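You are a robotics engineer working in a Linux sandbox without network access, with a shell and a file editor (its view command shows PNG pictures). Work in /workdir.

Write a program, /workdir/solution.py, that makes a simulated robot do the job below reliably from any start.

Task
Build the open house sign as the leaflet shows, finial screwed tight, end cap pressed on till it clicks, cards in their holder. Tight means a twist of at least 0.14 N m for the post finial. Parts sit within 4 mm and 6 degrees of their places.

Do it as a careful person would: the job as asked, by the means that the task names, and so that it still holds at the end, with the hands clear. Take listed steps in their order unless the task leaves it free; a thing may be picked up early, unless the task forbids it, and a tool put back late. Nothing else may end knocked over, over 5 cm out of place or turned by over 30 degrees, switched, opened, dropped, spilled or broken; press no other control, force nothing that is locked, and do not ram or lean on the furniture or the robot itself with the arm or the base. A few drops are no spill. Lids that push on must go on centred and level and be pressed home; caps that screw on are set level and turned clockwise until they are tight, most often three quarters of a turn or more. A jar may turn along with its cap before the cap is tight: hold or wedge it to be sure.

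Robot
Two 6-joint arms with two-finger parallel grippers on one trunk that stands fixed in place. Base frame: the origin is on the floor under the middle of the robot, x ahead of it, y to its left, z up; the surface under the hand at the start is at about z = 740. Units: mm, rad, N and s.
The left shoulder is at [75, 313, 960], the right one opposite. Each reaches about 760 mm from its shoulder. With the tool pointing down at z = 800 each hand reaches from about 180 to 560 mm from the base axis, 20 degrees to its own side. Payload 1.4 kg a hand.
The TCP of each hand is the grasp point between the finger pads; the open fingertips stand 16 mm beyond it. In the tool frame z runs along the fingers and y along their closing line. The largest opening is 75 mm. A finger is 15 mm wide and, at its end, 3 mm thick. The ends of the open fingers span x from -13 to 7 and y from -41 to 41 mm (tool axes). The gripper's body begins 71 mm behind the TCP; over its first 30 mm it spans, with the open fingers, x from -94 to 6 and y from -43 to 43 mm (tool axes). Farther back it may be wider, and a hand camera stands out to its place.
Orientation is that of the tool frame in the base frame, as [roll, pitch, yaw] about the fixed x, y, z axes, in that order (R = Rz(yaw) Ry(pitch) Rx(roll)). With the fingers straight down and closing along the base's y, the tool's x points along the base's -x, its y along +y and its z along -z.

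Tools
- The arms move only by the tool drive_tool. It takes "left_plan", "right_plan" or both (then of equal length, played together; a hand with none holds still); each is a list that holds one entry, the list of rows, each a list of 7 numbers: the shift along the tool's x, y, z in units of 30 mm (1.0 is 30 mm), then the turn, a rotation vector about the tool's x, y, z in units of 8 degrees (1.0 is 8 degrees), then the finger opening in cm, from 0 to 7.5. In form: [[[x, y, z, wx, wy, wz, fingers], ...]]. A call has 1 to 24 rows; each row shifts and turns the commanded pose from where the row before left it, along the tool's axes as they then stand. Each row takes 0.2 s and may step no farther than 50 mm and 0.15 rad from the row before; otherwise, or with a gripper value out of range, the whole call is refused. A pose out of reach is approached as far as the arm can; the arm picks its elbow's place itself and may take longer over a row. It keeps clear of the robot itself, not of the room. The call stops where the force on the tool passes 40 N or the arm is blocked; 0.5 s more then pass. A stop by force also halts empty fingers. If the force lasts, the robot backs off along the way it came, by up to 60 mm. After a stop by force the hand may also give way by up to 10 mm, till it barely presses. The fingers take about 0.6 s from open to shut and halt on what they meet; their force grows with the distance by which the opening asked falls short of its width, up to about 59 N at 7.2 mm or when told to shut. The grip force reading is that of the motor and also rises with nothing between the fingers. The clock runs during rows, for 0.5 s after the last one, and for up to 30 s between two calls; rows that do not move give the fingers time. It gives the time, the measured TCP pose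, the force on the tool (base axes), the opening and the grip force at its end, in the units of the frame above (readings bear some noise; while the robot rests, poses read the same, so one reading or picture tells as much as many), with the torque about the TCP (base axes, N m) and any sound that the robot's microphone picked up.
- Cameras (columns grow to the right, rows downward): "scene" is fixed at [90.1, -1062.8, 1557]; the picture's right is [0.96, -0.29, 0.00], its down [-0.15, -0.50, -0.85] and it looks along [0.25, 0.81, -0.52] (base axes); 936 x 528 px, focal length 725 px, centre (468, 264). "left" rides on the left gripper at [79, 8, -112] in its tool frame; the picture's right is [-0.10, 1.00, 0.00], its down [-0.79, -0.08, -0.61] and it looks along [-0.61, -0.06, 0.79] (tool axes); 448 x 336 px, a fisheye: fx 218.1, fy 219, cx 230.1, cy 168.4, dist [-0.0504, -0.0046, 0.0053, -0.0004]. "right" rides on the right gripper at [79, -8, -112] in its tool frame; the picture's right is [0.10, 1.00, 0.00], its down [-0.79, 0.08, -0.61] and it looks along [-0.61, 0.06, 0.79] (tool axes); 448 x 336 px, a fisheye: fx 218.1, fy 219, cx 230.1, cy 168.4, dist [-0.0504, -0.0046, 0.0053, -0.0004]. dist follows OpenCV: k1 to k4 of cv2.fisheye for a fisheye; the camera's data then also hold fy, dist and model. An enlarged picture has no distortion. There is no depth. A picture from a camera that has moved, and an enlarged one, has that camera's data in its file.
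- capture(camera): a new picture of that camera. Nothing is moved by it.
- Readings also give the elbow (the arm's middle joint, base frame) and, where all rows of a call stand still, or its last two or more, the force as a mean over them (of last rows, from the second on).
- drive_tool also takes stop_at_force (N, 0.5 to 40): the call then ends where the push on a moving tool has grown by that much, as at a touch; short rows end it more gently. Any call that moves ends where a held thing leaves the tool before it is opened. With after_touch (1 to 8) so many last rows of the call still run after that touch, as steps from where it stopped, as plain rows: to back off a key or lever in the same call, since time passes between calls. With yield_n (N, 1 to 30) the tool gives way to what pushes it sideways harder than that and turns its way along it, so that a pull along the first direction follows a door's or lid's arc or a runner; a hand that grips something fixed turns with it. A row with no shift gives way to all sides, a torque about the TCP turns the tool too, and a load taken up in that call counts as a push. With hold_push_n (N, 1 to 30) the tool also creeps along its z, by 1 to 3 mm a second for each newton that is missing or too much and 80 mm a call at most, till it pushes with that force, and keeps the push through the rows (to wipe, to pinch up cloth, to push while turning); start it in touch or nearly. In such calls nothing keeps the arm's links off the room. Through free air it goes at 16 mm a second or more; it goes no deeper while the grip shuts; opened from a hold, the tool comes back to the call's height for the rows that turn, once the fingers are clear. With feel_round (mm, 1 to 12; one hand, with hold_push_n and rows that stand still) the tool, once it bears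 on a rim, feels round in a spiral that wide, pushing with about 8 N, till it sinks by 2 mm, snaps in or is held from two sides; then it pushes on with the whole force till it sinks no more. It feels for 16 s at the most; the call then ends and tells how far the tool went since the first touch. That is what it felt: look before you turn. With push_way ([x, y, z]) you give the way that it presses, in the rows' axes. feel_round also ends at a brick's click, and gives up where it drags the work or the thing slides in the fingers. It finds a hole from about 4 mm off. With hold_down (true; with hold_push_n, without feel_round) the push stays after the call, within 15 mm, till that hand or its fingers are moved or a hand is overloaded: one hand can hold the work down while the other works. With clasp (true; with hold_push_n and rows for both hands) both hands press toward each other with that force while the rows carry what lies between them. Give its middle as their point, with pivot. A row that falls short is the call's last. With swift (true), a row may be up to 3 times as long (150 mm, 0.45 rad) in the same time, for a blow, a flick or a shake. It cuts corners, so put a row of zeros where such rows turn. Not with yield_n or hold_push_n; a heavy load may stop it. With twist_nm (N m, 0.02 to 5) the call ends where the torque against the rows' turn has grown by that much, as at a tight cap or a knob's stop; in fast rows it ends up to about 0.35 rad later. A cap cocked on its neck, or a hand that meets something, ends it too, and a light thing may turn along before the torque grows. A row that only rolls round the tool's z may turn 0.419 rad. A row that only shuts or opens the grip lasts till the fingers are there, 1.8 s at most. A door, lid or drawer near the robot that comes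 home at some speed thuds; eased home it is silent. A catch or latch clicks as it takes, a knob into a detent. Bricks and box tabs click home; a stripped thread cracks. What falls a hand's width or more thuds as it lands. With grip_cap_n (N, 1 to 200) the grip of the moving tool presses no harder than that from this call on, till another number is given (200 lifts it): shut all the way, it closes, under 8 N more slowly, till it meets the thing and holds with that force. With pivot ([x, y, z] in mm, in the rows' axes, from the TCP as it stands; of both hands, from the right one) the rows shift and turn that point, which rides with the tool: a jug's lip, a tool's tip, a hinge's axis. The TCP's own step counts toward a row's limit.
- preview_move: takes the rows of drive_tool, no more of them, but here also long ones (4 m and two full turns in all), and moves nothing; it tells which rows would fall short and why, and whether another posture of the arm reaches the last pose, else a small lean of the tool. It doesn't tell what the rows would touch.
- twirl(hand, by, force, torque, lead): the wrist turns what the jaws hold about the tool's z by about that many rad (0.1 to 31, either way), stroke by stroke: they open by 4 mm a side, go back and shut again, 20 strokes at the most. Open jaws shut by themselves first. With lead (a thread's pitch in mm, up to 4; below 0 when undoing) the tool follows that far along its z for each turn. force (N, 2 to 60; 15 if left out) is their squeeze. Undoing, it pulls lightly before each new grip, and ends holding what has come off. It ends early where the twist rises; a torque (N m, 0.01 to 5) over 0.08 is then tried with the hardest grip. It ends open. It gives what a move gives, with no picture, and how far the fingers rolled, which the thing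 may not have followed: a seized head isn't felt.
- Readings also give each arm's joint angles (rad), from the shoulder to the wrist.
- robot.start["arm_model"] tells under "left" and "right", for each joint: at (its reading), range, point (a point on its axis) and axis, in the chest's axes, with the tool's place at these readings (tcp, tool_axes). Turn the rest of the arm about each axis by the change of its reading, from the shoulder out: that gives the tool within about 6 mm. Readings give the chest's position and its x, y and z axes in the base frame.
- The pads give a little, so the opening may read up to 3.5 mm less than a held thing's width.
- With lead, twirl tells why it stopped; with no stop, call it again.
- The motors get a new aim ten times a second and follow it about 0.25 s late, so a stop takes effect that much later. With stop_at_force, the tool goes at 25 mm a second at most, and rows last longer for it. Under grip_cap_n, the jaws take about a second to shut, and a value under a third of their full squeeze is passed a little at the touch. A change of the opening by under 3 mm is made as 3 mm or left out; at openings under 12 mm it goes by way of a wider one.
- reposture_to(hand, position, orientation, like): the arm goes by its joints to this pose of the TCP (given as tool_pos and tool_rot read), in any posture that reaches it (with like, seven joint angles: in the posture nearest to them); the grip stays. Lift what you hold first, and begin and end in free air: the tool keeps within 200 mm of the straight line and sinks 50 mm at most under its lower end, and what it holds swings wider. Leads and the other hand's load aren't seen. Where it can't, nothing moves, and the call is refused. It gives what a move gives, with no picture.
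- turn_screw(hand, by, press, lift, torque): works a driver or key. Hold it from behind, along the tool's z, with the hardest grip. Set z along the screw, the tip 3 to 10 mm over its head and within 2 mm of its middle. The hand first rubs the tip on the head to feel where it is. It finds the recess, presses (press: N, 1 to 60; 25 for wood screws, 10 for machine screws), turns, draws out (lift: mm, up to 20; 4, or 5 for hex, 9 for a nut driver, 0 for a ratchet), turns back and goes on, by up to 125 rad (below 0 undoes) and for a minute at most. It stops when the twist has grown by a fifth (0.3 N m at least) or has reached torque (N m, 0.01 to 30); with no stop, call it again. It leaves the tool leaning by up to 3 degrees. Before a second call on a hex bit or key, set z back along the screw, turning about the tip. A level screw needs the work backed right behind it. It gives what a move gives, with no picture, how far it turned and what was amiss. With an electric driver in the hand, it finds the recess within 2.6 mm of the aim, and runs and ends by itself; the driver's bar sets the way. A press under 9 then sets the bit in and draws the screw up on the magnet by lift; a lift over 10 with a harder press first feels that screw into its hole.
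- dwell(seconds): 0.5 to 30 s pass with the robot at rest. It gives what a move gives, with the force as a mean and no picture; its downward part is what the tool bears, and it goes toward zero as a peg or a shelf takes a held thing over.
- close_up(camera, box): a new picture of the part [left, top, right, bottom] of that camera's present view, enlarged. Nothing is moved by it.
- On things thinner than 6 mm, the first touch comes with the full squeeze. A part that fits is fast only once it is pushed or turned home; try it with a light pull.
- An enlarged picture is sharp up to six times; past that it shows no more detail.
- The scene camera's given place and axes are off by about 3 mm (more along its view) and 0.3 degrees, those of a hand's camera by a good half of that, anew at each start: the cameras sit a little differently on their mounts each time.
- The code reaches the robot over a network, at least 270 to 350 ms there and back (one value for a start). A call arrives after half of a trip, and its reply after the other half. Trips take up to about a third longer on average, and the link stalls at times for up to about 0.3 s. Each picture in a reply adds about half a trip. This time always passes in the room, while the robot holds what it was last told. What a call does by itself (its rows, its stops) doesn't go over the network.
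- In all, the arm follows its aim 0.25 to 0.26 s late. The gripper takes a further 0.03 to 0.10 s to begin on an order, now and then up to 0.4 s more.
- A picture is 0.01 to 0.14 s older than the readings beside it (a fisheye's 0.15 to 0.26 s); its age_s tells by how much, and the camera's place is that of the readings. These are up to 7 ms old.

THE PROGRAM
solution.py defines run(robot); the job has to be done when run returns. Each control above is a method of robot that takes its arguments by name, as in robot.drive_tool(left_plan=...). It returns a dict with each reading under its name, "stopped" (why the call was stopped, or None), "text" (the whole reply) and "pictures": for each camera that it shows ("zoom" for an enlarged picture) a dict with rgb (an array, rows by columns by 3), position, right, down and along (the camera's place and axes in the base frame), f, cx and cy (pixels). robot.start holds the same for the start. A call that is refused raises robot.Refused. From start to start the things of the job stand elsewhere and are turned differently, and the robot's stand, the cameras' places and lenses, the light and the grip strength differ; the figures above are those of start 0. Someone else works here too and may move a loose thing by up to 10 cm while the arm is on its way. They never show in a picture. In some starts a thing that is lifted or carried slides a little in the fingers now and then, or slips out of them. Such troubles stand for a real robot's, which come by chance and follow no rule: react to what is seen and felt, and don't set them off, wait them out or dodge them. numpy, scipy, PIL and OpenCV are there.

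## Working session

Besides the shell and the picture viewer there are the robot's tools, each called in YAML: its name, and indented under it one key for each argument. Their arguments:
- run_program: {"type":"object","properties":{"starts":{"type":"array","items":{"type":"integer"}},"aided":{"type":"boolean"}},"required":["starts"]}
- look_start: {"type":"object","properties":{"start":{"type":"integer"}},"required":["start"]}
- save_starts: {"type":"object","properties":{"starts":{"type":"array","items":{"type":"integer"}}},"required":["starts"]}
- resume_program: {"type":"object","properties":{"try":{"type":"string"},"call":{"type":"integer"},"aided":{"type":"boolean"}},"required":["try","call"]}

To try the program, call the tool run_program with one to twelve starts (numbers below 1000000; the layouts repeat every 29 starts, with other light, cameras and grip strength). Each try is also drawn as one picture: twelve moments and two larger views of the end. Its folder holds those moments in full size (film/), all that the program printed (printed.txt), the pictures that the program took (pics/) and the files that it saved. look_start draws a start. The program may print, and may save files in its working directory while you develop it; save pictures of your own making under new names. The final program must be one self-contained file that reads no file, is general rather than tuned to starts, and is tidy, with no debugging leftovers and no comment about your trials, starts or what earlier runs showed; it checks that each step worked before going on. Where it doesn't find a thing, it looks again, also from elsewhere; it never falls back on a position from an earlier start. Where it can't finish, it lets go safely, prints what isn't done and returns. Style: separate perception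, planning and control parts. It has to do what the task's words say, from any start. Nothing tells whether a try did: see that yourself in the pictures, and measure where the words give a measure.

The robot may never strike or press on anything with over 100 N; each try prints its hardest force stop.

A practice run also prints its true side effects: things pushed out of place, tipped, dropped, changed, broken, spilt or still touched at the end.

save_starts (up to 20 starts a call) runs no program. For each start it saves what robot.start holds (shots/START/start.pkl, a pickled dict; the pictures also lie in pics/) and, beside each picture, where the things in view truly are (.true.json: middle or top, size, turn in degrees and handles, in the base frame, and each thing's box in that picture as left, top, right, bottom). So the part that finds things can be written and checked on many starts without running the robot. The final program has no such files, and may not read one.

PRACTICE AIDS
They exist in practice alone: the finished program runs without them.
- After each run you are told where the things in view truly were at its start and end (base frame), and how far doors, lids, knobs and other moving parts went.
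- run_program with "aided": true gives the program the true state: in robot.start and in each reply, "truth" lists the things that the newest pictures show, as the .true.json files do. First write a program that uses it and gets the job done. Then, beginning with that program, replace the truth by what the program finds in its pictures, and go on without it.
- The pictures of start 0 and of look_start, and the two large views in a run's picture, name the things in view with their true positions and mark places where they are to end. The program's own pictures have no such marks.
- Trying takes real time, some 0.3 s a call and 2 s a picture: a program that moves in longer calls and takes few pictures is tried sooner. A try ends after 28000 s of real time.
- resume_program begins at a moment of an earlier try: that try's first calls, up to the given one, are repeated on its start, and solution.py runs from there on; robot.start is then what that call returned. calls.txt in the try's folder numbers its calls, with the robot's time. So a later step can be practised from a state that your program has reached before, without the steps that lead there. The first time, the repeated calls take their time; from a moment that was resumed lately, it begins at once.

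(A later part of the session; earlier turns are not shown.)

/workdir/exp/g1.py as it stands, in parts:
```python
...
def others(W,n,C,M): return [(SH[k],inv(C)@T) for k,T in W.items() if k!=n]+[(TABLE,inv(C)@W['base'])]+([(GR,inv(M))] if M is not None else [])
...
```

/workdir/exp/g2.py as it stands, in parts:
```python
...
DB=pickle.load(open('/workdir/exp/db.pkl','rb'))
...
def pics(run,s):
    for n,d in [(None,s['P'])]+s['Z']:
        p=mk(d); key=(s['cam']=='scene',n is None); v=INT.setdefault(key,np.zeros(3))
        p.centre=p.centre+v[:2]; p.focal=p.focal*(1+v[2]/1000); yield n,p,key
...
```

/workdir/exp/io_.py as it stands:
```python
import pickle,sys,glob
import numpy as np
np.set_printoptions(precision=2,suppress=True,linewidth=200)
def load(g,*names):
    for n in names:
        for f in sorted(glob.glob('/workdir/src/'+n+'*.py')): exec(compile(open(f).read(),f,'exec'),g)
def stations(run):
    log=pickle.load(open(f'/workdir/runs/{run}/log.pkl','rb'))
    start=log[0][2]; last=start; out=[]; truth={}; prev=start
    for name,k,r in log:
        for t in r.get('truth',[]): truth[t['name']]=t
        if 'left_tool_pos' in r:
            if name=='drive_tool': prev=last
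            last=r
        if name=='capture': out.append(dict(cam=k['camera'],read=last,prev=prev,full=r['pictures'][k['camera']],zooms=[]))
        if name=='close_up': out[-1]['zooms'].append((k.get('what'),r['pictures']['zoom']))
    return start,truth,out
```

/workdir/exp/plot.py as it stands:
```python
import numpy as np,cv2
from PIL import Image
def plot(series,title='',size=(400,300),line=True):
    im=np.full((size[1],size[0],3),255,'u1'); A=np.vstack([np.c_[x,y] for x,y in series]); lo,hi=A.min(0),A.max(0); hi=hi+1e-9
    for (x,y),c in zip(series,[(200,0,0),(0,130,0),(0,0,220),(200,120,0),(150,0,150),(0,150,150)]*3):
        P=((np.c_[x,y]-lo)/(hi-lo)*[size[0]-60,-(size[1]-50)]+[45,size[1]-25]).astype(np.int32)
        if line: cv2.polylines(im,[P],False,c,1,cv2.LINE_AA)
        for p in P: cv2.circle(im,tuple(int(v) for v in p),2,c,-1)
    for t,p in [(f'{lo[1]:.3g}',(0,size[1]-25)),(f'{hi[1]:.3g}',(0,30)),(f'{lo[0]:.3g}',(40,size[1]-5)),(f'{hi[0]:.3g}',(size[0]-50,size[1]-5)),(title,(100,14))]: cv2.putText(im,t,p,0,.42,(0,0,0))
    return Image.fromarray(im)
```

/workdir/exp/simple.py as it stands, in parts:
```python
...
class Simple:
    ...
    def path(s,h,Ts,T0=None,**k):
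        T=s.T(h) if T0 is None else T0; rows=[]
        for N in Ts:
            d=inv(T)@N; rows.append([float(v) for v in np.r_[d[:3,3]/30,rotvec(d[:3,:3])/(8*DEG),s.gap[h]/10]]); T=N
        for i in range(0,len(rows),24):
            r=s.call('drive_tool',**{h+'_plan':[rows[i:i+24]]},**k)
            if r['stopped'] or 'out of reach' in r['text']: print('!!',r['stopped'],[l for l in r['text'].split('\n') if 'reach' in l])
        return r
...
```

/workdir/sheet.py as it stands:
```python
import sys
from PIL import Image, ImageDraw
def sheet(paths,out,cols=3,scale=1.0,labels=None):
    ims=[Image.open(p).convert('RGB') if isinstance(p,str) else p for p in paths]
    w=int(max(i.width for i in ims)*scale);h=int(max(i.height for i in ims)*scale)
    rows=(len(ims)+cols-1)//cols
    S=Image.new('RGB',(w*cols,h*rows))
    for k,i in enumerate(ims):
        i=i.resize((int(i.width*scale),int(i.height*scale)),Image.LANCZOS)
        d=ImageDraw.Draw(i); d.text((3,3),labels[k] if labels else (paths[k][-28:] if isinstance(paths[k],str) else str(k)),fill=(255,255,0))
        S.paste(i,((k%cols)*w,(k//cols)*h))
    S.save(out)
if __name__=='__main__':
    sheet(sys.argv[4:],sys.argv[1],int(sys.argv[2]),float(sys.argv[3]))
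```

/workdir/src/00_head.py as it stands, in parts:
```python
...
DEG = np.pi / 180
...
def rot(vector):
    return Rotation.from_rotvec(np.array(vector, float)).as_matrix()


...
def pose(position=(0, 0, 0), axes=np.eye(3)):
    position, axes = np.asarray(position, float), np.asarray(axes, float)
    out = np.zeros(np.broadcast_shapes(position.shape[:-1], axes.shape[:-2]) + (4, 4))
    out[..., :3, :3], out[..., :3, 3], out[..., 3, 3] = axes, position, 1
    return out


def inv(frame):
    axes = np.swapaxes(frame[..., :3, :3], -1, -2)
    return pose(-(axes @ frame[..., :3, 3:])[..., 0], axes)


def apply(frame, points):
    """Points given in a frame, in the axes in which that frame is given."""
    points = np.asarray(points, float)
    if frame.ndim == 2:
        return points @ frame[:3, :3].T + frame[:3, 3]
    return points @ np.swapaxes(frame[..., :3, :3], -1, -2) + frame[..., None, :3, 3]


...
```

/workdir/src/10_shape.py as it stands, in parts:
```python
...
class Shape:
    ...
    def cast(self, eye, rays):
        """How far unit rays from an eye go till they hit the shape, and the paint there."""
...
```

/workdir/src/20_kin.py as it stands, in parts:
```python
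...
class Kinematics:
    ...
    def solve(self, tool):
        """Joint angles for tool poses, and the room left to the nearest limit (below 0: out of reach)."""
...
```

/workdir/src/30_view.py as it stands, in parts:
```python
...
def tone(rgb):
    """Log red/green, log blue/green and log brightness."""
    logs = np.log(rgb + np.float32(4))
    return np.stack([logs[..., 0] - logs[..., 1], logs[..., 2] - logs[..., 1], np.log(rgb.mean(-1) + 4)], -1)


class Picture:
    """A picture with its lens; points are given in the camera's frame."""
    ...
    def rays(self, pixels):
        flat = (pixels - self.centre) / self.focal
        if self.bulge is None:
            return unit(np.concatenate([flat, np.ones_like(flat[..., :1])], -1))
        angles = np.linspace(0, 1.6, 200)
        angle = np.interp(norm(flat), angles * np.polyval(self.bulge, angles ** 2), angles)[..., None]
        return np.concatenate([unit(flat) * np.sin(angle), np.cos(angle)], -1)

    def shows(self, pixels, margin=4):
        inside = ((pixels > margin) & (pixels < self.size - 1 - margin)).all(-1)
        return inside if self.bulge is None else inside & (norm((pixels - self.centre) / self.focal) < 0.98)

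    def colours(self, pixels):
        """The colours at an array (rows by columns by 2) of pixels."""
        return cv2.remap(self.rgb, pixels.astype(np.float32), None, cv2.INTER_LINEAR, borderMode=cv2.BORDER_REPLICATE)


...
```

run_program:
  starts: [0]
  aided: true

```text
start 0: the program crashed; ended at 125 s after 72 calls; force stops 0; side effects: none; picture: runs/008_start0/film.png
truly, at the start (base frame, mm): sign post middle [294.0, 145.0, 754.0], turned -76.0 degrees; sign arm middle [341.0, -114.0, 754.0], turned -79.0 degrees; brass locking peg middle [603.0, -143.0, 760.0], turned 43.0 degrees; hanging sign panel middle [500.0, 253.0, 806.0], turned -104.0 degrees; rider strip middle [466.0, 288.0, 764.0], turned -104.0 degrees; card holder middle [449.0, -250.0, 754.0], turned 50.0 degrees; sales card pack middle [659.0, 284.0, 765.0], turned 125.0 degrees; arm end cap middle [270.0, -227.0, 749.0], turned -50.0 degrees; post finial middle [242.0, -68.0, 755.0], turned -176.0 degrees; sign base middle [470.0, -25.0, 768.0], turned -90.0 degrees; sign parts rack middle [460.0, 263.0, 749.0], turned -104.0 degrees
truly, at the end (base frame, mm): sign post middle [294.0, 145.0, 754.0], turned -76.0 degrees; sign arm middle [341.0, -114.0, 754.0], turned -79.0 degrees; brass locking peg middle [603.0, -143.0, 760.0], turned 43.0 degrees; hanging sign panel middle [500.0, 253.0, 806.0], turned -104.0 degrees; rider strip middle [466.0, 288.0, 764.0], turned -104.0 degrees; card holder middle [449.0, -250.0, 754.0], turned 50.0 degrees; sales card pack middle [659.0, 284.0, 765.0], turned 125.0 degrees; arm end cap middle [270.0, -227.0, 749.0], turned -50.0 degrees; post finial middle [242.0, -68.0, 755.0], turned -176.0 degrees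; sign base middle [470.0, -25.0, 768.0], turned -90.0 degrees; sign leaflet middle [743.0, -205.0, 873.0], turned -89.0 degrees
Traceback (most recent call last):
  File "solution.py", line 256, in run
    toq([*np.linspace(qa,qb,4)[1:]]+[qb+(-1)**k*(1-k/n)*amp*5 for k in range(n) for _ in range(rep)]+[qb,qb],'dither%d'%rep)
    ~~~^^^^^^^^^^^^^^^^^^^^^^^^^^^^^^^^^^^^^^^^^^^^^^^^^^^^^^^^^^^^^^^^^^^^^^^^^^^^^^^^^^^^^^^^^^^^^^^^^^^^^^^^^^^^^^^^^^^^^
  File "solution.py", line 245, in toq
    def toq(qs,tag): to([K.tool(q) for q in qs],tag)
                     ~~^^^^^^^^^^^^^^^^^^^^^^^^^^^^^
  File "solution.py", line 242, in to
    r=s.path(h,Ts,cmd[0],**k); cmd[0]=Ts[-1]
  File "solution.py", line 212, in path
    r=s.call('drive_tool',**{h+'_plan':[rows[i:i+24]]},**k)
  File "solution.py", line 203, in call
    r=getattr(s.robot,name)(**k); s.log.append((name,k,r))
Refused: row 5 steps farther than a row can; nothing moved
```

```bash
cd /workdir; python3 - <<'EOF'
import sys; sys.path.insert(0,'exp')
from io_ import *
from plot import plot
from sheet import sheet
o=pickle.load(open('runs/008_start0/out.pkl','rb'))
def get(t): return [np.array([r[k] for r in o if r[0] in t]) for k in range(1,8)]
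c,q,tau,*_=get(['rest','sweep','wait']); ims=[plot([((c-c[0])[:,j]*1e3,(q-c[0])[:,j]*1e3)],f'j{j+1} q vs cmd',(320,260)) for j in range(6)]
c,q,tau,*_=get(['sweep','rand','press']); ims+=[plot([((c-q)[:,j]*1e3,tau[:,j])],f'tau vs lag',(320,260),False) for j in range(6)]
print('kp',[np.polyfit((c-q)[:,j],tau[:,j],1) for j in range(6)])
c,q,tau,*_=get(['wait','rand']); ims+=[plot([(np.diff(c,axis=0)[2:,j]*1e3,(c-q)[3:,j]*1e3)],f'lag vs step',(320,260),False) for j in range(6)]
sheet(ims,'v/a.png',6,1)
for t in('wait','dither1','dither2'):
    c,q,tau,C,T,*_=get([t]); print(t,'lag mean',(c-q).mean(0)*1e3,'sd',(c-q).std(0)*1e3,(T-C)[:,:3,3].mean(0),(T-C)[:,:3,3].std(0))
for r in o:
    if r[0] in('down','press','stop','after','hold'): print(r[0],r[4][2,3].round(1),r[5][:3,3],r[6][:3]*1e3,((r[1]-r[2])*1e3).round())
EOF
```

```text
Traceback (most recent call last):
  File "<stdin>", line 5, in <module>
FileNotFoundError: [Errno 2] No such file or directory: 'runs/008_start0/out.pkl'
```

View /workdir/v/a.png

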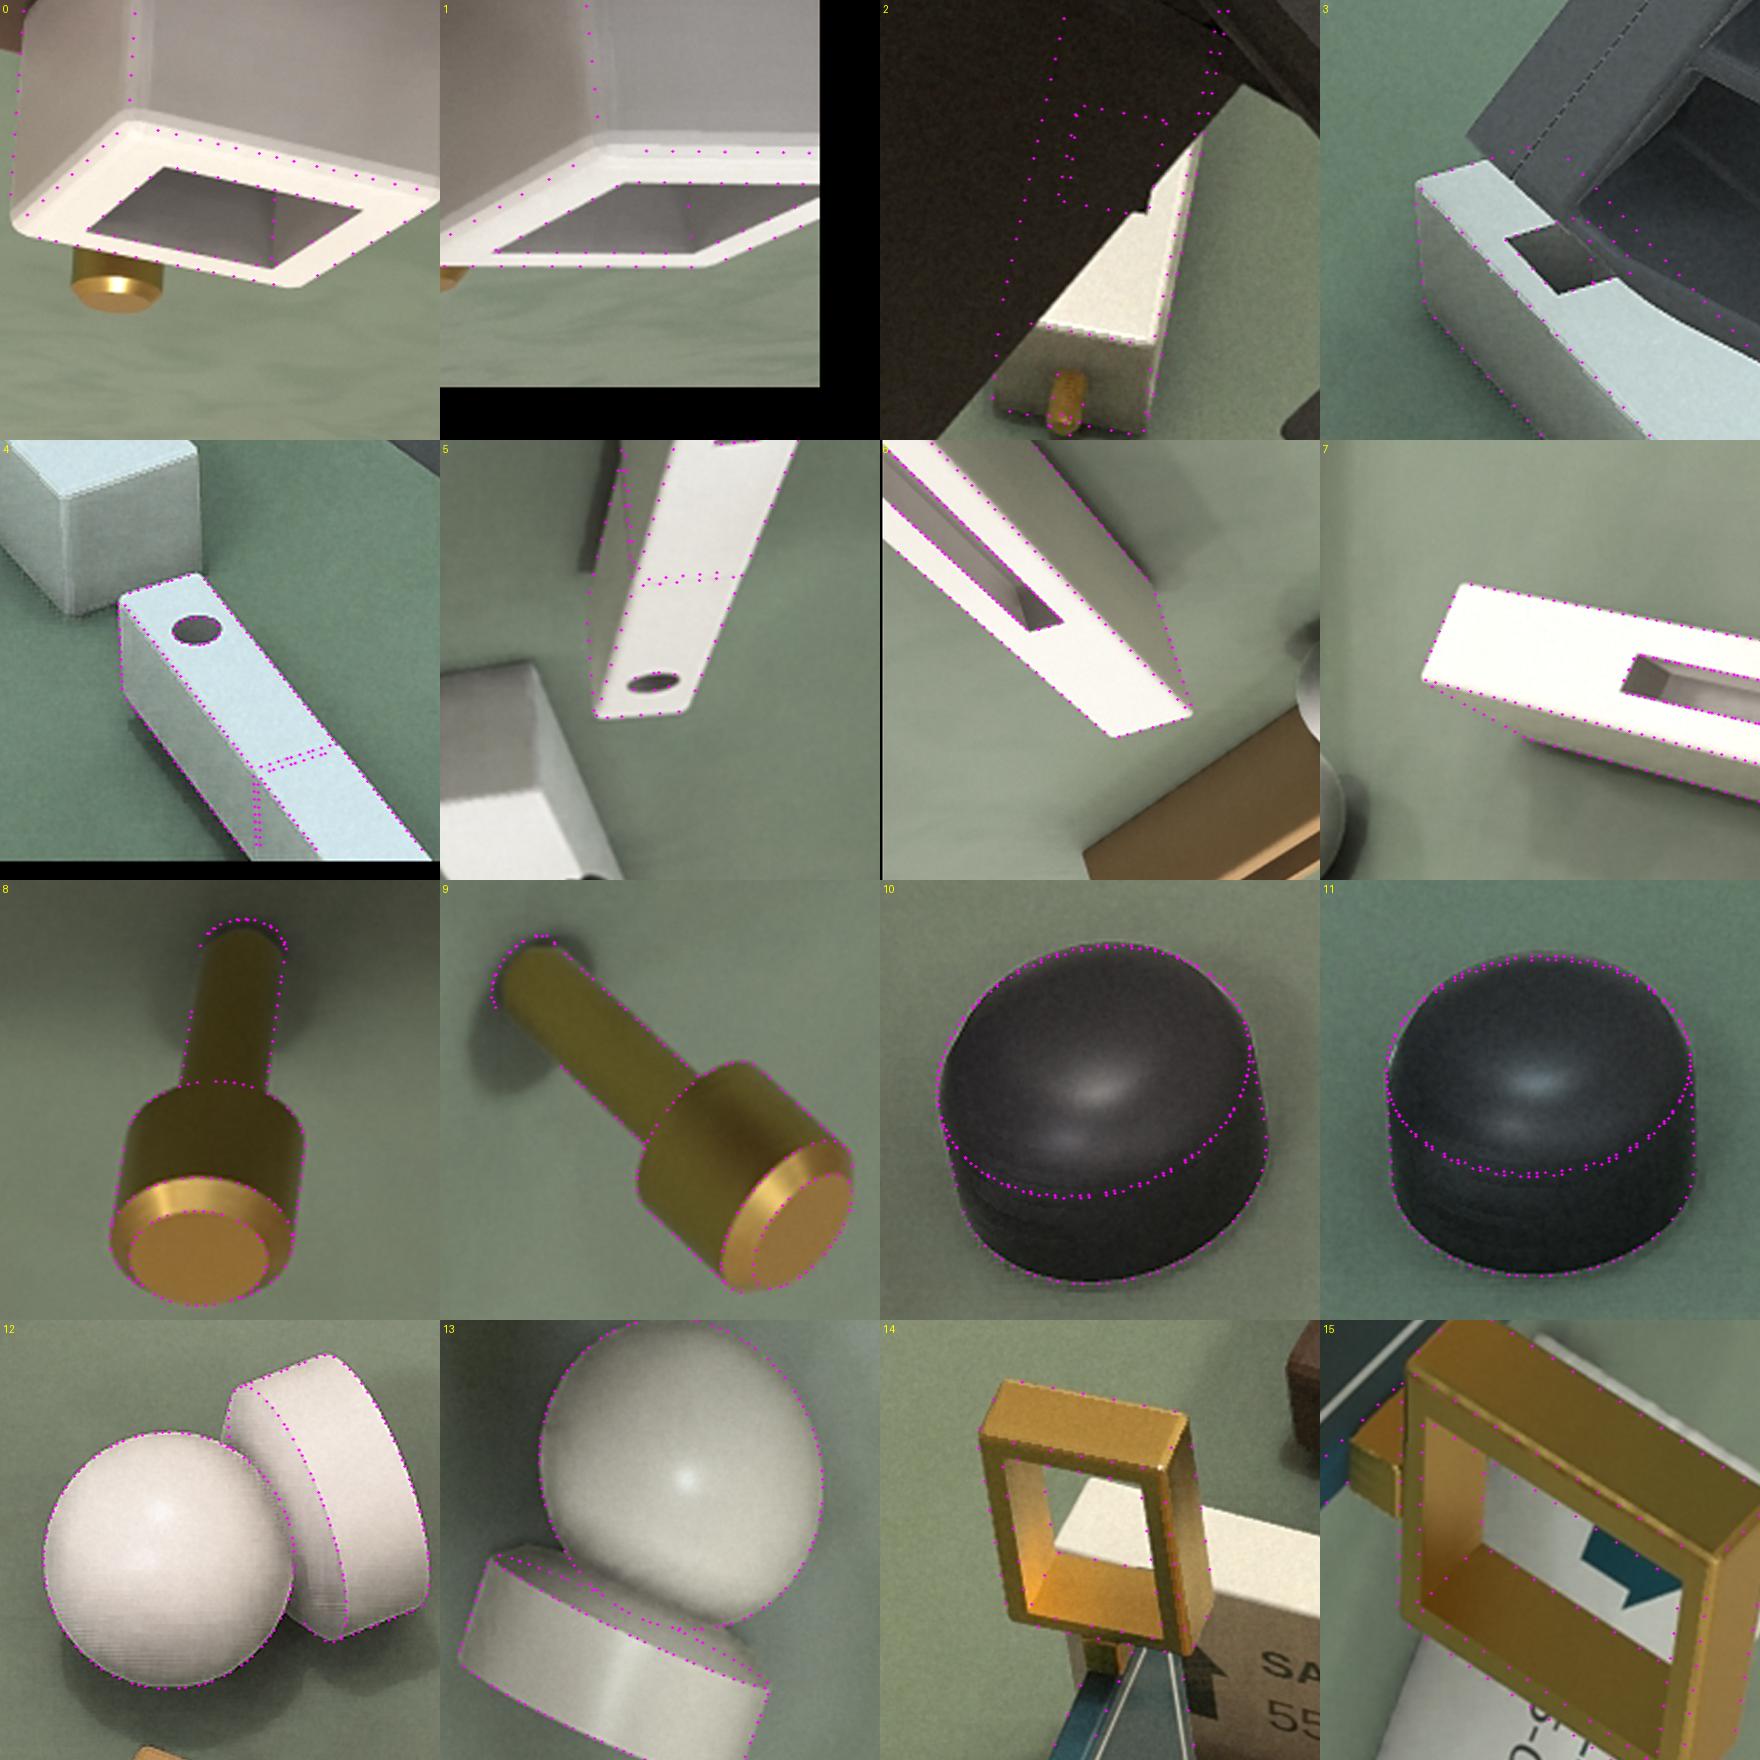

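```bash
cd /workdir; sed -i 's/\*amp\*5 for/*np.array([.012,.015,-.015,.02,.02,.02]) for/' exp/e4.py; cat src/00_head.py src/20_kin.py exp/simple.py exp/e4.py > solution.py
cat > exp/a4.py <<'EOF'
import sys; sys.path.insert(0,'exp');sys.path.insert(0,'.')
from io_ import *
from plot import plot
from sheet import sheet
o=pickle.load(open(f'runs/{sys.argv[1]}/out.pkl','rb'))
def get(t): return [np.array([r[k] for r in o if r[0] in t]) for k in range(1,8)]
c,q,tau,*_=get(['rest','sweep','wait']); ims=[plot([((c-c[0])[:,j]*1e3,(q-c[0])[:,j]*1e3)],f'j{j+1} q vs cmd',(320,260)) for j in range(6)]
c,q,tau,*_=get(['sweep','rand','press']); ims+=[plot([((c-q)[:,j]*1e3,tau[:,j])],f'tau vs lag',(320,260),False) for j in range(6)]
print('kp',[np.polyfit((c-q)[:,j],tau[:,j],1) for j in range(6)])
c,q,tau,*_=get(['wait','rand']); ims+=[plot([(np.diff(c,axis=0)[2:,j]*1e3,(c-q)[3:,j]*1e3)],f'lag vs step',(320,260),False) for j in range(6)]
sheet(ims,'v/a.png',6,1)
for t in('wait','dither1','dither2'):
    c,q,tau,C,T,*_=get([t]); print(t,'lag mean',(c-q).mean(0)*1e3,'sd',(c-q).std(0)*1e3,(T-C)[:,:3,3].mean(0),(T-C)[:,:3,3].std(0))
for r in o:
    if r[0] in('down','press','stop','after','hold'): print(r[0],r[4][2,3].round(1),r[5][:3,3],(r[6][:3]*1e3).round(1),((r[1]-r[2])*1e3).round())
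EOF
```

```text
(no output)
```

run_program:
  starts: [0]

```text
start 0: the program ran to its end; ended at 266 s after 119 calls; force stops 0; side effects: none; picture: runs/009_start0/film.png
truly, at the start (base frame, mm): sign post middle [294.0, 145.0, 754.0], turned -76.0 degrees; sign arm middle [341.0, -114.0, 754.0], turned -79.0 degrees; brass locking peg middle [603.0, -143.0, 760.0], turned 43.0 degrees; hanging sign panel middle [500.0, 253.0, 806.0], turned -104.0 degrees; rider strip middle [466.0, 288.0, 764.0], turned -104.0 degrees; card holder middle [449.0, -250.0, 754.0], turned 50.0 degrees; sales card pack middle [659.0, 284.0, 765.0], turned 125.0 degrees; arm end cap middle [270.0, -227.0, 749.0], turned -50.0 degrees; post finial middle [242.0, -68.0, 755.0], turned -176.0 degrees; sign base middle [470.0, -25.0, 768.0], turned -90.0 degrees; sign parts rack middle [460.0, 263.0, 749.0], turned -104.0 degrees
truly, at the end (base frame, mm): sign post middle [294.0, 145.0, 754.0], turned -76.0 degrees; sign arm middle [341.0, -114.0, 754.0], turned -79.0 degrees; brass locking peg middle [603.0, -143.0, 760.0], turned 43.0 degrees; hanging sign panel middle [500.0, 253.0, 806.0], turned -104.0 degrees; card holder middle [449.0, -250.0, 754.0], turned 50.0 degrees; sales card pack middle [659.0, 284.0, 765.0], turned 125.0 degrees; arm end cap middle [270.0, -227.0, 749.0], turned -50.0 degrees; post finial middle [242.0, -68.0, 755.0], turned -176.0 degrees; sign base middle [470.0, -25.0, 768.0], turned -90.0 degrees; sign leaflet middle [743.0, -205.0, 873.0], turned -89.0 degrees
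!! stopped in row 8 (right hand): the force on the tool changed by as much as was asked; the commanded pose now lies on the row's line, as far along as the tool got []
time_s: 255.5
left_tool_pos: [224.3, 511.0, 1167.1]
left_tool_rot: [3.126, 0.953, -2.253]
left_contact_force: [0.1, -0.9, 0.2]
left_torque: [0.0, 0.02, 0.02]
left_finger_gap: 75.0
left_grip_force: 0.1
left_joint angles: [-0.908, -0.497, 0.0, 1.672, 1.014, 1.573, -0.01]
left_elbow: [-4.9, 217.1, 1192.1]
right_tool_pos: [399.5, -381.4, 755.3]
right_tool_rot: [-3.135, -0.003, -3.136]
right_contact_force: [0.4, 0.8, 1.7]
right_torque: [-0.04, 0.01, 0.04]
right_finger_gap: 0.0
right_grip_force: 38.8
right_joint angles: [-0.206, 0.737, 0.0, 1.761, 0.646, 1.58, -0.209]
right_elbow: [253.0, -340.0, 1155.0]
right joints allow a turn about the tool's z of: [2.269, -1.92]
chest position: [-0.0, -0.1, 960.1]
chest axes: [[1.0, 0.0, 0.0001], [0.0, 1.0, 0.0], [-0.0001, 0.0, 1.0]]
stopped in row 8 (right hand): the force on the tool changed by as much as was asked; the commanded pose now lies on the row's line, as far along as the tool got
: [254.1, -340.0, 1155.1]
right joints allow a turn about the tool's z of: [2.269, -1.92]
chest position: [-0.1, -0.0, 960.1]
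chest axes: [[1.0, 0.0, 0.0001], [0.0, 1.0, -0.0002], [-0.0001, 0.0002, 1.0]]
```

```bash
cd /workdir; python3 exp/a4.py 009_start0
```

```text
kp [array([-23.2 ,   0.05]), array([-256.64,    0.15]), array([-142.26,   -0.05]), array([-16.11,  -0.  ]), array([-2.59, -0.  ]), array([-4.05,  0.  ])]
wait lag mean [-0.42  6.8  -0.12  3.98  9.38 11.9 ] sd [0. 0. 0. 0. 0. 0.] [ 1.2 -2.4  1.9] [0. 0. 0.]
dither1 lag mean [ 1.12 -0.74  2.06 -4.48  0.41 -0.99] sd [1.13 1.53 2.28 2.15 1.48 1.63] [-0.48 -0.27  0.1 ] [0.88 0.2  0.3 ]
dither2 lag mean [ 1.81 -4.02  5.63 -6.97  1.29  1.45] sd [1.6  1.48 2.8  1.96 1.62 1.45] [-0.25 -0.87 -0.2 ] [0.69 0.54 0.59]
down 770.0 [ 402.4 -380.4  771.3] [-2.9  0.1  0.9] [ 0.  3.  3.  3. -3.  9.]
press 768.0 [ 401.3 -380.5  770.2] [-0.5 -0.1  1.6] [ 1.  5.  3. -3. -3.  9.]
press 766.0 [ 400.5 -380.4  768.9] [-0.2  0.   1.9] [ 1.  7.  3. -8. -2.  9.]
press 764.0 [ 400.5 -380.6  767. ] [-0.1 -0.2  1.4] [  1.   5.   6. -11.  -2.   8.]
press 762.0 [ 400.1 -380.7  763.8] [-1.7 -0.   1.8] [  2.   2.   6. -10.  -3.   9.]
press 760.0 [ 400.7 -381.1  761.7] [-1.7  0.   1.6] [ 2.  1.  6. -8. -2.  9.]
press 758.0 [ 400.6 -381.1  760.7] [-0.   0.   1.8] [  2.   4.   6. -11.  -2.   9.]
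press 756.0 [ 400.4 -381.2  758.5] [-0.4 -0.2  1.6] [ 3.  4.  5. -9. -2.  9.]
press 754.0 [ 400.  -381.   756.6] [-0.3  0.2  1.9] [ 2.  6.  3. -9. -2.  9.]
press 752.0 [ 399.9 -380.2  755. ] [-3.7  0.7  4.8] [  1.   4.   7. -16.  -3.   9.]
press 750.0 [ 399.9 -380.   754.7] [-3.4  0.7  7.2] [ -1.   6.  11. -24.  -0.   8.]
press 748.0 [ 399.5 -380.2  754. ] [-2.4  0.4 11.7] [ -0.   9.  12. -30.   0.   8.]
press 746.0 [ 399.3 -380.2  753.8] [-1.6  0.7 14.4] [ -0.  14.  11. -34.   1.   6.]
press 744.0 [ 399.2 -380.4  753.5] [-1.4  0.8 18.3] [ -1.  18.  12. -40.   4.   6.]
press 742.0 [ 398.8 -380.8  753. ] [-0.5  0.9 22.7] [ -1.  21.  13. -45.   6.   5.]
press 740.0 [ 398.1 -380.8  752.7] [ 0.3  0.8 25.5] [ -1.  25.  14. -54.   9.   4.]
press 740.0 [ 398.1 -380.8  752.7] [ 0.5  0.7 25.7] [ -2.  25.  14. -53.  10.   4.]
press 740.0 [ 398.1 -380.8  752.7] [ 0.3  0.7 25.7] [ -2.  25.  14. -53.  10.   4.]
press 744.0 [ 398.9 -381.1  753.3] [ 2.8  0.5 20.5] [ -1.  18.  11. -38.   9.   5.]
press 748.0 [ 399.2 -381.3  754. ] [ 0.4  0.7 13.6] [ -0.  10.   9. -27.   8.   5.]
press 752.0 [ 399.2 -381.6  754.9] [3.8 0.3 7.2] [  0.   4.   6. -15.   9.   6.]
press 756.0 [ 399.8 -381.1  755.5] [ 3.  -0.   1.5] [-1. -4.  4. -3.  8.  4.]
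press 760.0 [ 400.4 -381.4  757.4] [ 1.4 -0.3 -1.9] [ -1. -10.   5.   3.   9.   4.]
press 764.0 [ 400.1 -380.9  761. ] [ 1.   0.1 -2.3] [-2. -8. -0.  8.  9.  3.]
press 768.0 [ 399.7 -381.5  765.9] [ 0.6  0.3 -2.3] [-0. -5. -2.  6.  9.  5.]
stop 738.0 [ 399.5 -381.4  755.3] [0.4 0.8 1.7] [  0.  42.   8. -51.   7.   6.]
after 738.0 [ 399.5 -381.3  755.3] [-0.2 -0.2  2. ] [ -0.  42.   7. -51.   7.   5.]
after 738.0 [ 399.5 -381.3  755.3] [-0.2  0.1  2.2] [ -0.  42.   7. -51.   7.   5.]
after 738.0 [ 399.5 -381.3  755.3] [-0.6 -0.1  2.2] [ -0.  42.   7. -51.   7.   5.]
hold 738.0 [ 399.4 -381.   754.4] [-0.8  0.4  9.9] [ -1.  37.  11. -54.   8.   4.]
after 738.0 [ 399.4 -381.   754.4] [-0.4  0.3  9.6] [ -1.  37.  11. -54.   8.   4.]
after 738.0 [ 399.4 -381.   754.4] [-0.   0.5  9.7] [ -1.  37.  11. -54.   8.   4.]
```

View /workdir/v/a.png

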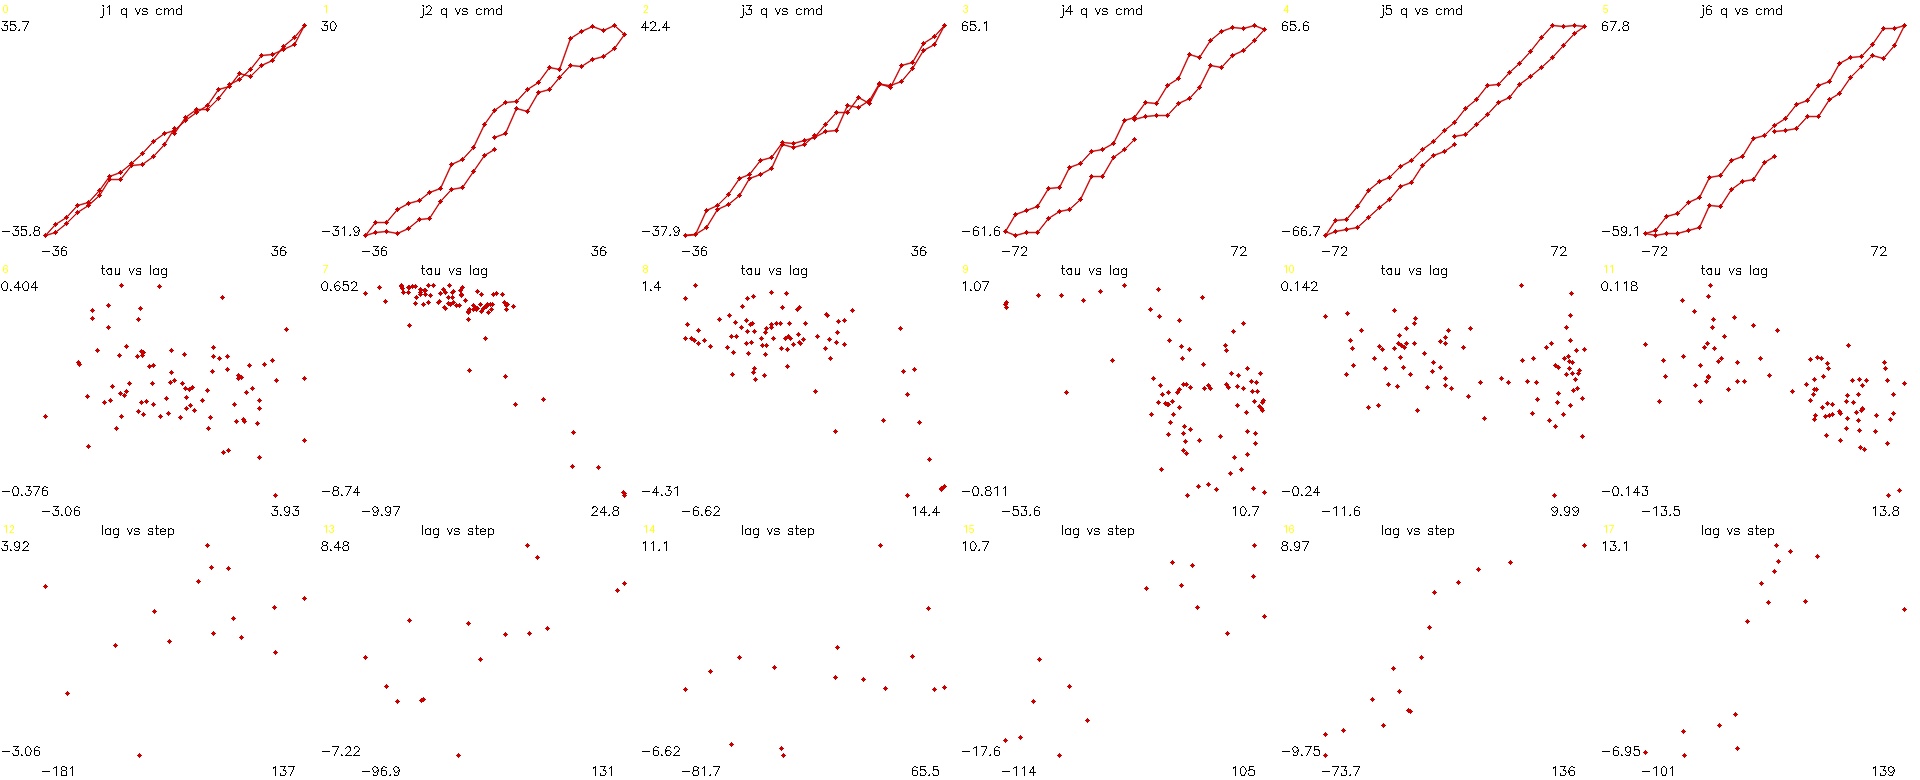

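```bash
cd /workdir; cat > exp/g6.py <<'EOF'
exec(open('/workdir/exp/g2.py').read().split("if __name__=='__main__':\n exec")[0])
import json
print([t for t in json.load(open('shots/3/pics/000_scene.true.json'))['things'] if 'leaf' in t['name']])
def cam(i): return Picture(pickle.load(open(f'shots/{i}/start.pkl','rb'))['pictures']['scene'])
def ray(i,uv): p=cam(i); return p.read_pose[:3,3],p.read_pose[:3,:3]@p.rays(np.array(uv,float))
def sh(i,x,y): return ray(i,((x-580*(i%3))/.62,(y-327*(i//3))/.62))
def tri(*rs):
    A=sum(np.eye(3)-np.outer(d,d) for o,d in rs); b=sum((np.eye(3)-np.outer(d,d))@o for o,d in rs); return np.linalg.solve(A,b)
def onz(r,z): return r[0]+r[1]*(z-r[0][2])/r[1][2]
print('front right top',tri(ray(0,(373,486)),sh(1,761,248),sh(2,1415,252),sh(13,711,1508),sh(14,1607,1568),sh(9,212,1245)))
print('front right bottom',tri(sh(1,762,268),sh(2,1414,266),sh(13,716,1535),sh(9,213,1260)))
print('back right top',tri(sh(1,597,289),sh(2,1298,296),sh(9,131,1261)),'front left',onz(sh(3,305,548),900))
print('table14',[onz(sh(14,*p),740)-[520,-25,0] for p in [(1252,1374),(1285,1574),(1548,1338),(1587,1506)]])
print('table0',[onz(ray(0,p),740)-[470,-25,0] for p in [(583,186),(395,527),(828,450)]], 'table10',[onz(sh(10,*p),740)-[470,-75,0] for p in [(888,1064),(893,1298),(1043,1215)]])
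print('counter',tri(sh(10,934,1288),(lambda r:(r[0]+[0,50,0],r[1]))(sh(2,1524,304)))-[470,-75,0])
L=pose([743,-205,740],rot(Z*-89*DEG)); a=onz(ray(0,(575,301)),740); b=onz(ray(0,(695,453)),740); print('leaf bottom',apply(inv(L),[a,b,onz(ray(0,(800,426)),740)]))
for uv,x in(((662,171),apply(inv(L),a)[0]),((822,291),apply(inv(L),b)[0])):
    o,d=ray(0,uv); print('top',apply(inv(L),onz((o,d),1005)))
# colours
acc={k:[] for k in range(9)}; tt=[]
for run,(W,S,st) in DB.items():
    for s in S[::2]:
        if s['cam']=='scene': continue
        for what,pic,key in pics(run,s):
            g=np.stack(np.meshgrid(np.arange(4,pic.size[0]-4,3.),np.arange(4,pic.size[1]-4,3.)),-1)
            far,pa=cast(others(W,None,s['C'],s['M']),pic.rays(g).reshape(-1,3)); pa=pa.reshape(g.shape[:2]); c=pic.colours(g)
            gm=ndimage.binary_erosion(pa==0)&pic.shows(g)
            if gm.mean()<.05: continue
            tn=tone(c); ref=np.r_[np.median(tn[gm][:,:2],0),np.percentile(tn[gm][:,2],65)]; tt.append((run,s['cam'],what is None,ref,pic.table_tone-ref))
            for k in acc:
                m=ndimage.binary_erosion(pa==k)&pic.shows(g); v=tn[m]-ref; acc[k].append(v[::max(1,len(v)//200)])
for k,v in acc.items():
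    v=np.vstack(v); print(k,len(v),'a',np.percentile(v[:,0],[3,16,50,84,97]),'b',np.percentile(v[:,1],[3,16,50,84,97]),'r %.2f'%np.corrcoef(v[:,0],v[:,1])[0,1],'L',np.exp(np.percentile(v[:,2],[1,5,50,95,99])))
for key in sorted({t[:3] for t in tt}):
    v=np.array([t[3] for t in tt if t[:3]==key]); e=np.array([t[4] for t in tt if t[:3]==key]); print(key,v.mean(0),v.std(0),'est err max',np.abs(e).max(0))
print(np.array([np.r_[tuple(Picture(pickle.load(open(f'shots/{i}/start.pkl','rb'))['pictures'][c]).table_tone for c in('scene','left','right'))] for i in range(15)]))
EOF
python3 exp/g6.py
```

```text
[{'name': 'sign leaflet', 'centre': [724.0, -252.0, 873.0], 'size': [420.0, 193.0, 265.0], 'yaw': -86.0, 'tilt': 0, 'foot_top_z': [740.0, 1005.0], 'box': [338, 137, 498, 287]}]
front right top [ 150.31 -454.69  893.25]
front right bottom [ 170.61 -473.69  854.66]
back right top [ -96.43 -388.75  806.93] front left [133.48 491.66 900.  ]
table14 [array([437.5 , 513.48, 740.  ]), array([-260.  ,  514.37,  740.  ]), array([ 316.33, -521.95,  740.  ]), array([-288.54, -467.34,  740.  ])]
table0 [array([411.51, 509.71, 740.  ]), array([-282.59, -389.62,  740.  ]), array([ 374.49, -445.65,  740.  ])] table10 [array([432.31, 509.24, 740.  ]), array([-261.04, -484.23,  740.  ]), array([ 416.36, -550.58,  740.  ])]
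counter [-185.38 -579.39  924.32]
leaf bottom [[-214.12  -96.21    0.  ]
 [ 209.92  -98.19    0.  ]
 [ 212.     91.22   -0.  ]]
top [-202.37   50.53  265.  ]
top [213.04  49.84 265.  ]
0 59339 a [-0.02 -0.01  0.    0.02  0.12] b [-0.04 -0.02  0.    0.02  0.09] r 0.24 L [0.53 0.68 0.97 1.15 1.55]
1 59959 a [0.06 0.09 0.11 0.13 0.17] b [-0.01  0.06  0.1   0.13  0.15] r -0.31 L [0.37 0.6  1.38 1.89 1.99]
2 54702 a [0.24 0.3  0.34 0.38 0.42] b [-0.21 -0.13 -0.07 -0.02  0.01] r -0.54 L [0.23 0.31 0.59 0.73 0.81]
3 41673 a [0.25 0.27 0.29 0.33 0.41] b [-0.46 -0.32 -0.24 -0.19 -0.16] r -0.76 L [0.3  0.42 0.84 1.26 1.33]
4 16331 a [0.16 0.2  0.3  0.35 0.45] b [-0.9  -0.68 -0.59 -0.43 -0.28] r -0.39 L [0.37 0.45 0.61 1.01 1.46]
5 18771 a [-0.56 -0.34 -0.05  0.13  0.22] b [-0.09  0.04  0.12  0.2   0.27] r -0.78 L [0.28 0.33 0.48 1.27 1.48]
6 8712 a [0.28 0.48 0.97 1.12 1.18] b [-0.38 -0.32 -0.2   0.02  0.07] r -0.47 L [0.36 0.41 0.6  1.11 1.27]
7 41953 a [0.02 0.08 0.11 0.14 0.18] b [-0.04  0.03  0.08  0.13  0.17] r -0.17 L [0.14 0.22 0.39 1.25 1.64]
8 19235 a [0.21 0.23 0.24 0.27 0.31] b [-0.62 -0.37 -0.31 -0.26 -0.18] r -0.85 L [0.4  0.6  1.19 1.41 1.49]
('006_start0', 'left', False) [-0.12 -0.16  4.79] [0.   0.01 0.07] est err max [0.01 0.01 0.05]
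('006_start0', 'left', True) [-0.12 -0.16  4.69] [0.   0.01 0.07] est err max [0.   0.01 0.04]
('006_start0', 'right', False) [-0.1  -0.19  4.8 ] [0.01 0.01 0.08] est err max [0.01 0.01 0.04]
('006_start0', 'right', True) [-0.11 -0.19  4.69] [0.   0.   0.04] est err max [0.   0.01 0.04]
('006_start11', 'left', False) [-0.07 -0.23  4.84] [0.01 0.02 0.07] est err max [0.01 0.02 0.08]
('006_start11', 'left', True) [-0.07 -0.23  4.7 ] [0.01 0.01 0.06] est err max [0.   0.01 0.03]
('006_start11', 'right', False) [-0.05 -0.24  4.88] [0.01 0.01 0.08] est err max [0.01 0.01 0.04]
('006_start11', 'right', True) [-0.05 -0.23  4.66] [0.   0.01 0.07] est err max [0.01 0.01 0.05]
('006_start8', 'left', False) [-0.07 -0.15  4.9 ] [0.01 0.01 0.09] est err max [0.01 0.02 0.11]
('006_start8', 'left', True) [-0.07 -0.15  4.91] [0.01 0.01 0.08] est err max [0.   0.01 0.13]
('006_start8', 'right', False) [-0.09 -0.14  4.83] [0.01 0.01 0.09] est err max [0.01 0.01 0.08]
('006_start8', 'right', True) [-0.09 -0.14  4.78] [0.   0.01 0.05] est err max [0.01 0.03 0.12]
[[-0.19 -0.14  4.63 -0.12 -0.15  4.83 -0.11 -0.19  4.71]
 [-0.09 -0.13  4.55 -0.03 -0.12  4.67 -0.1  -0.12  4.71]
 [-0.08 -0.21  4.78 -0.02 -0.25  4.87 -0.07 -0.23  4.9 ]
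 [-0.05 -0.17  4.74 -0.   -0.2   4.8  -0.09 -0.13  4.79]
 [-0.12 -0.17  4.7  -0.06 -0.22  4.78 -0.1  -0.18  4.69]
 [-0.11 -0.15  4.73 -0.08 -0.18  4.78 -0.07 -0.21  4.66]
 [-0.16 -0.12  4.78  0.   -0.18  4.84 -0.09 -0.12  4.87]
 [-0.11 -0.17  4.52 -0.07 -0.19  4.67 -0.07 -0.14  4.8 ]
 [-0.06 -0.17  4.73 -0.07 -0.16  4.82 -0.1  -0.14  4.74]
 [-0.06 -0.23  4.76 -0.04 -0.2   5.01 -0.03 -0.23  4.87]
 [-0.05 -0.18  4.63 -0.07 -0.13  4.63 -0.11 -0.13  4.73]
 [-0.07 -0.24  4.68 -0.07 -0.23  4.75 -0.05 -0.24  4.71]
 [-0.08 -0.16  4.55 -0.08 -0.12  4.79 -0.1  -0.14  4.48]
 [-0.08 -0.17  4.77 -0.12 -0.09  4.86 -0.11 -0.13  4.81]
 [-0.03 -0.17  4.66 -0.02 -0.2   4.68 -0.07 -0.16  4.75]]
```

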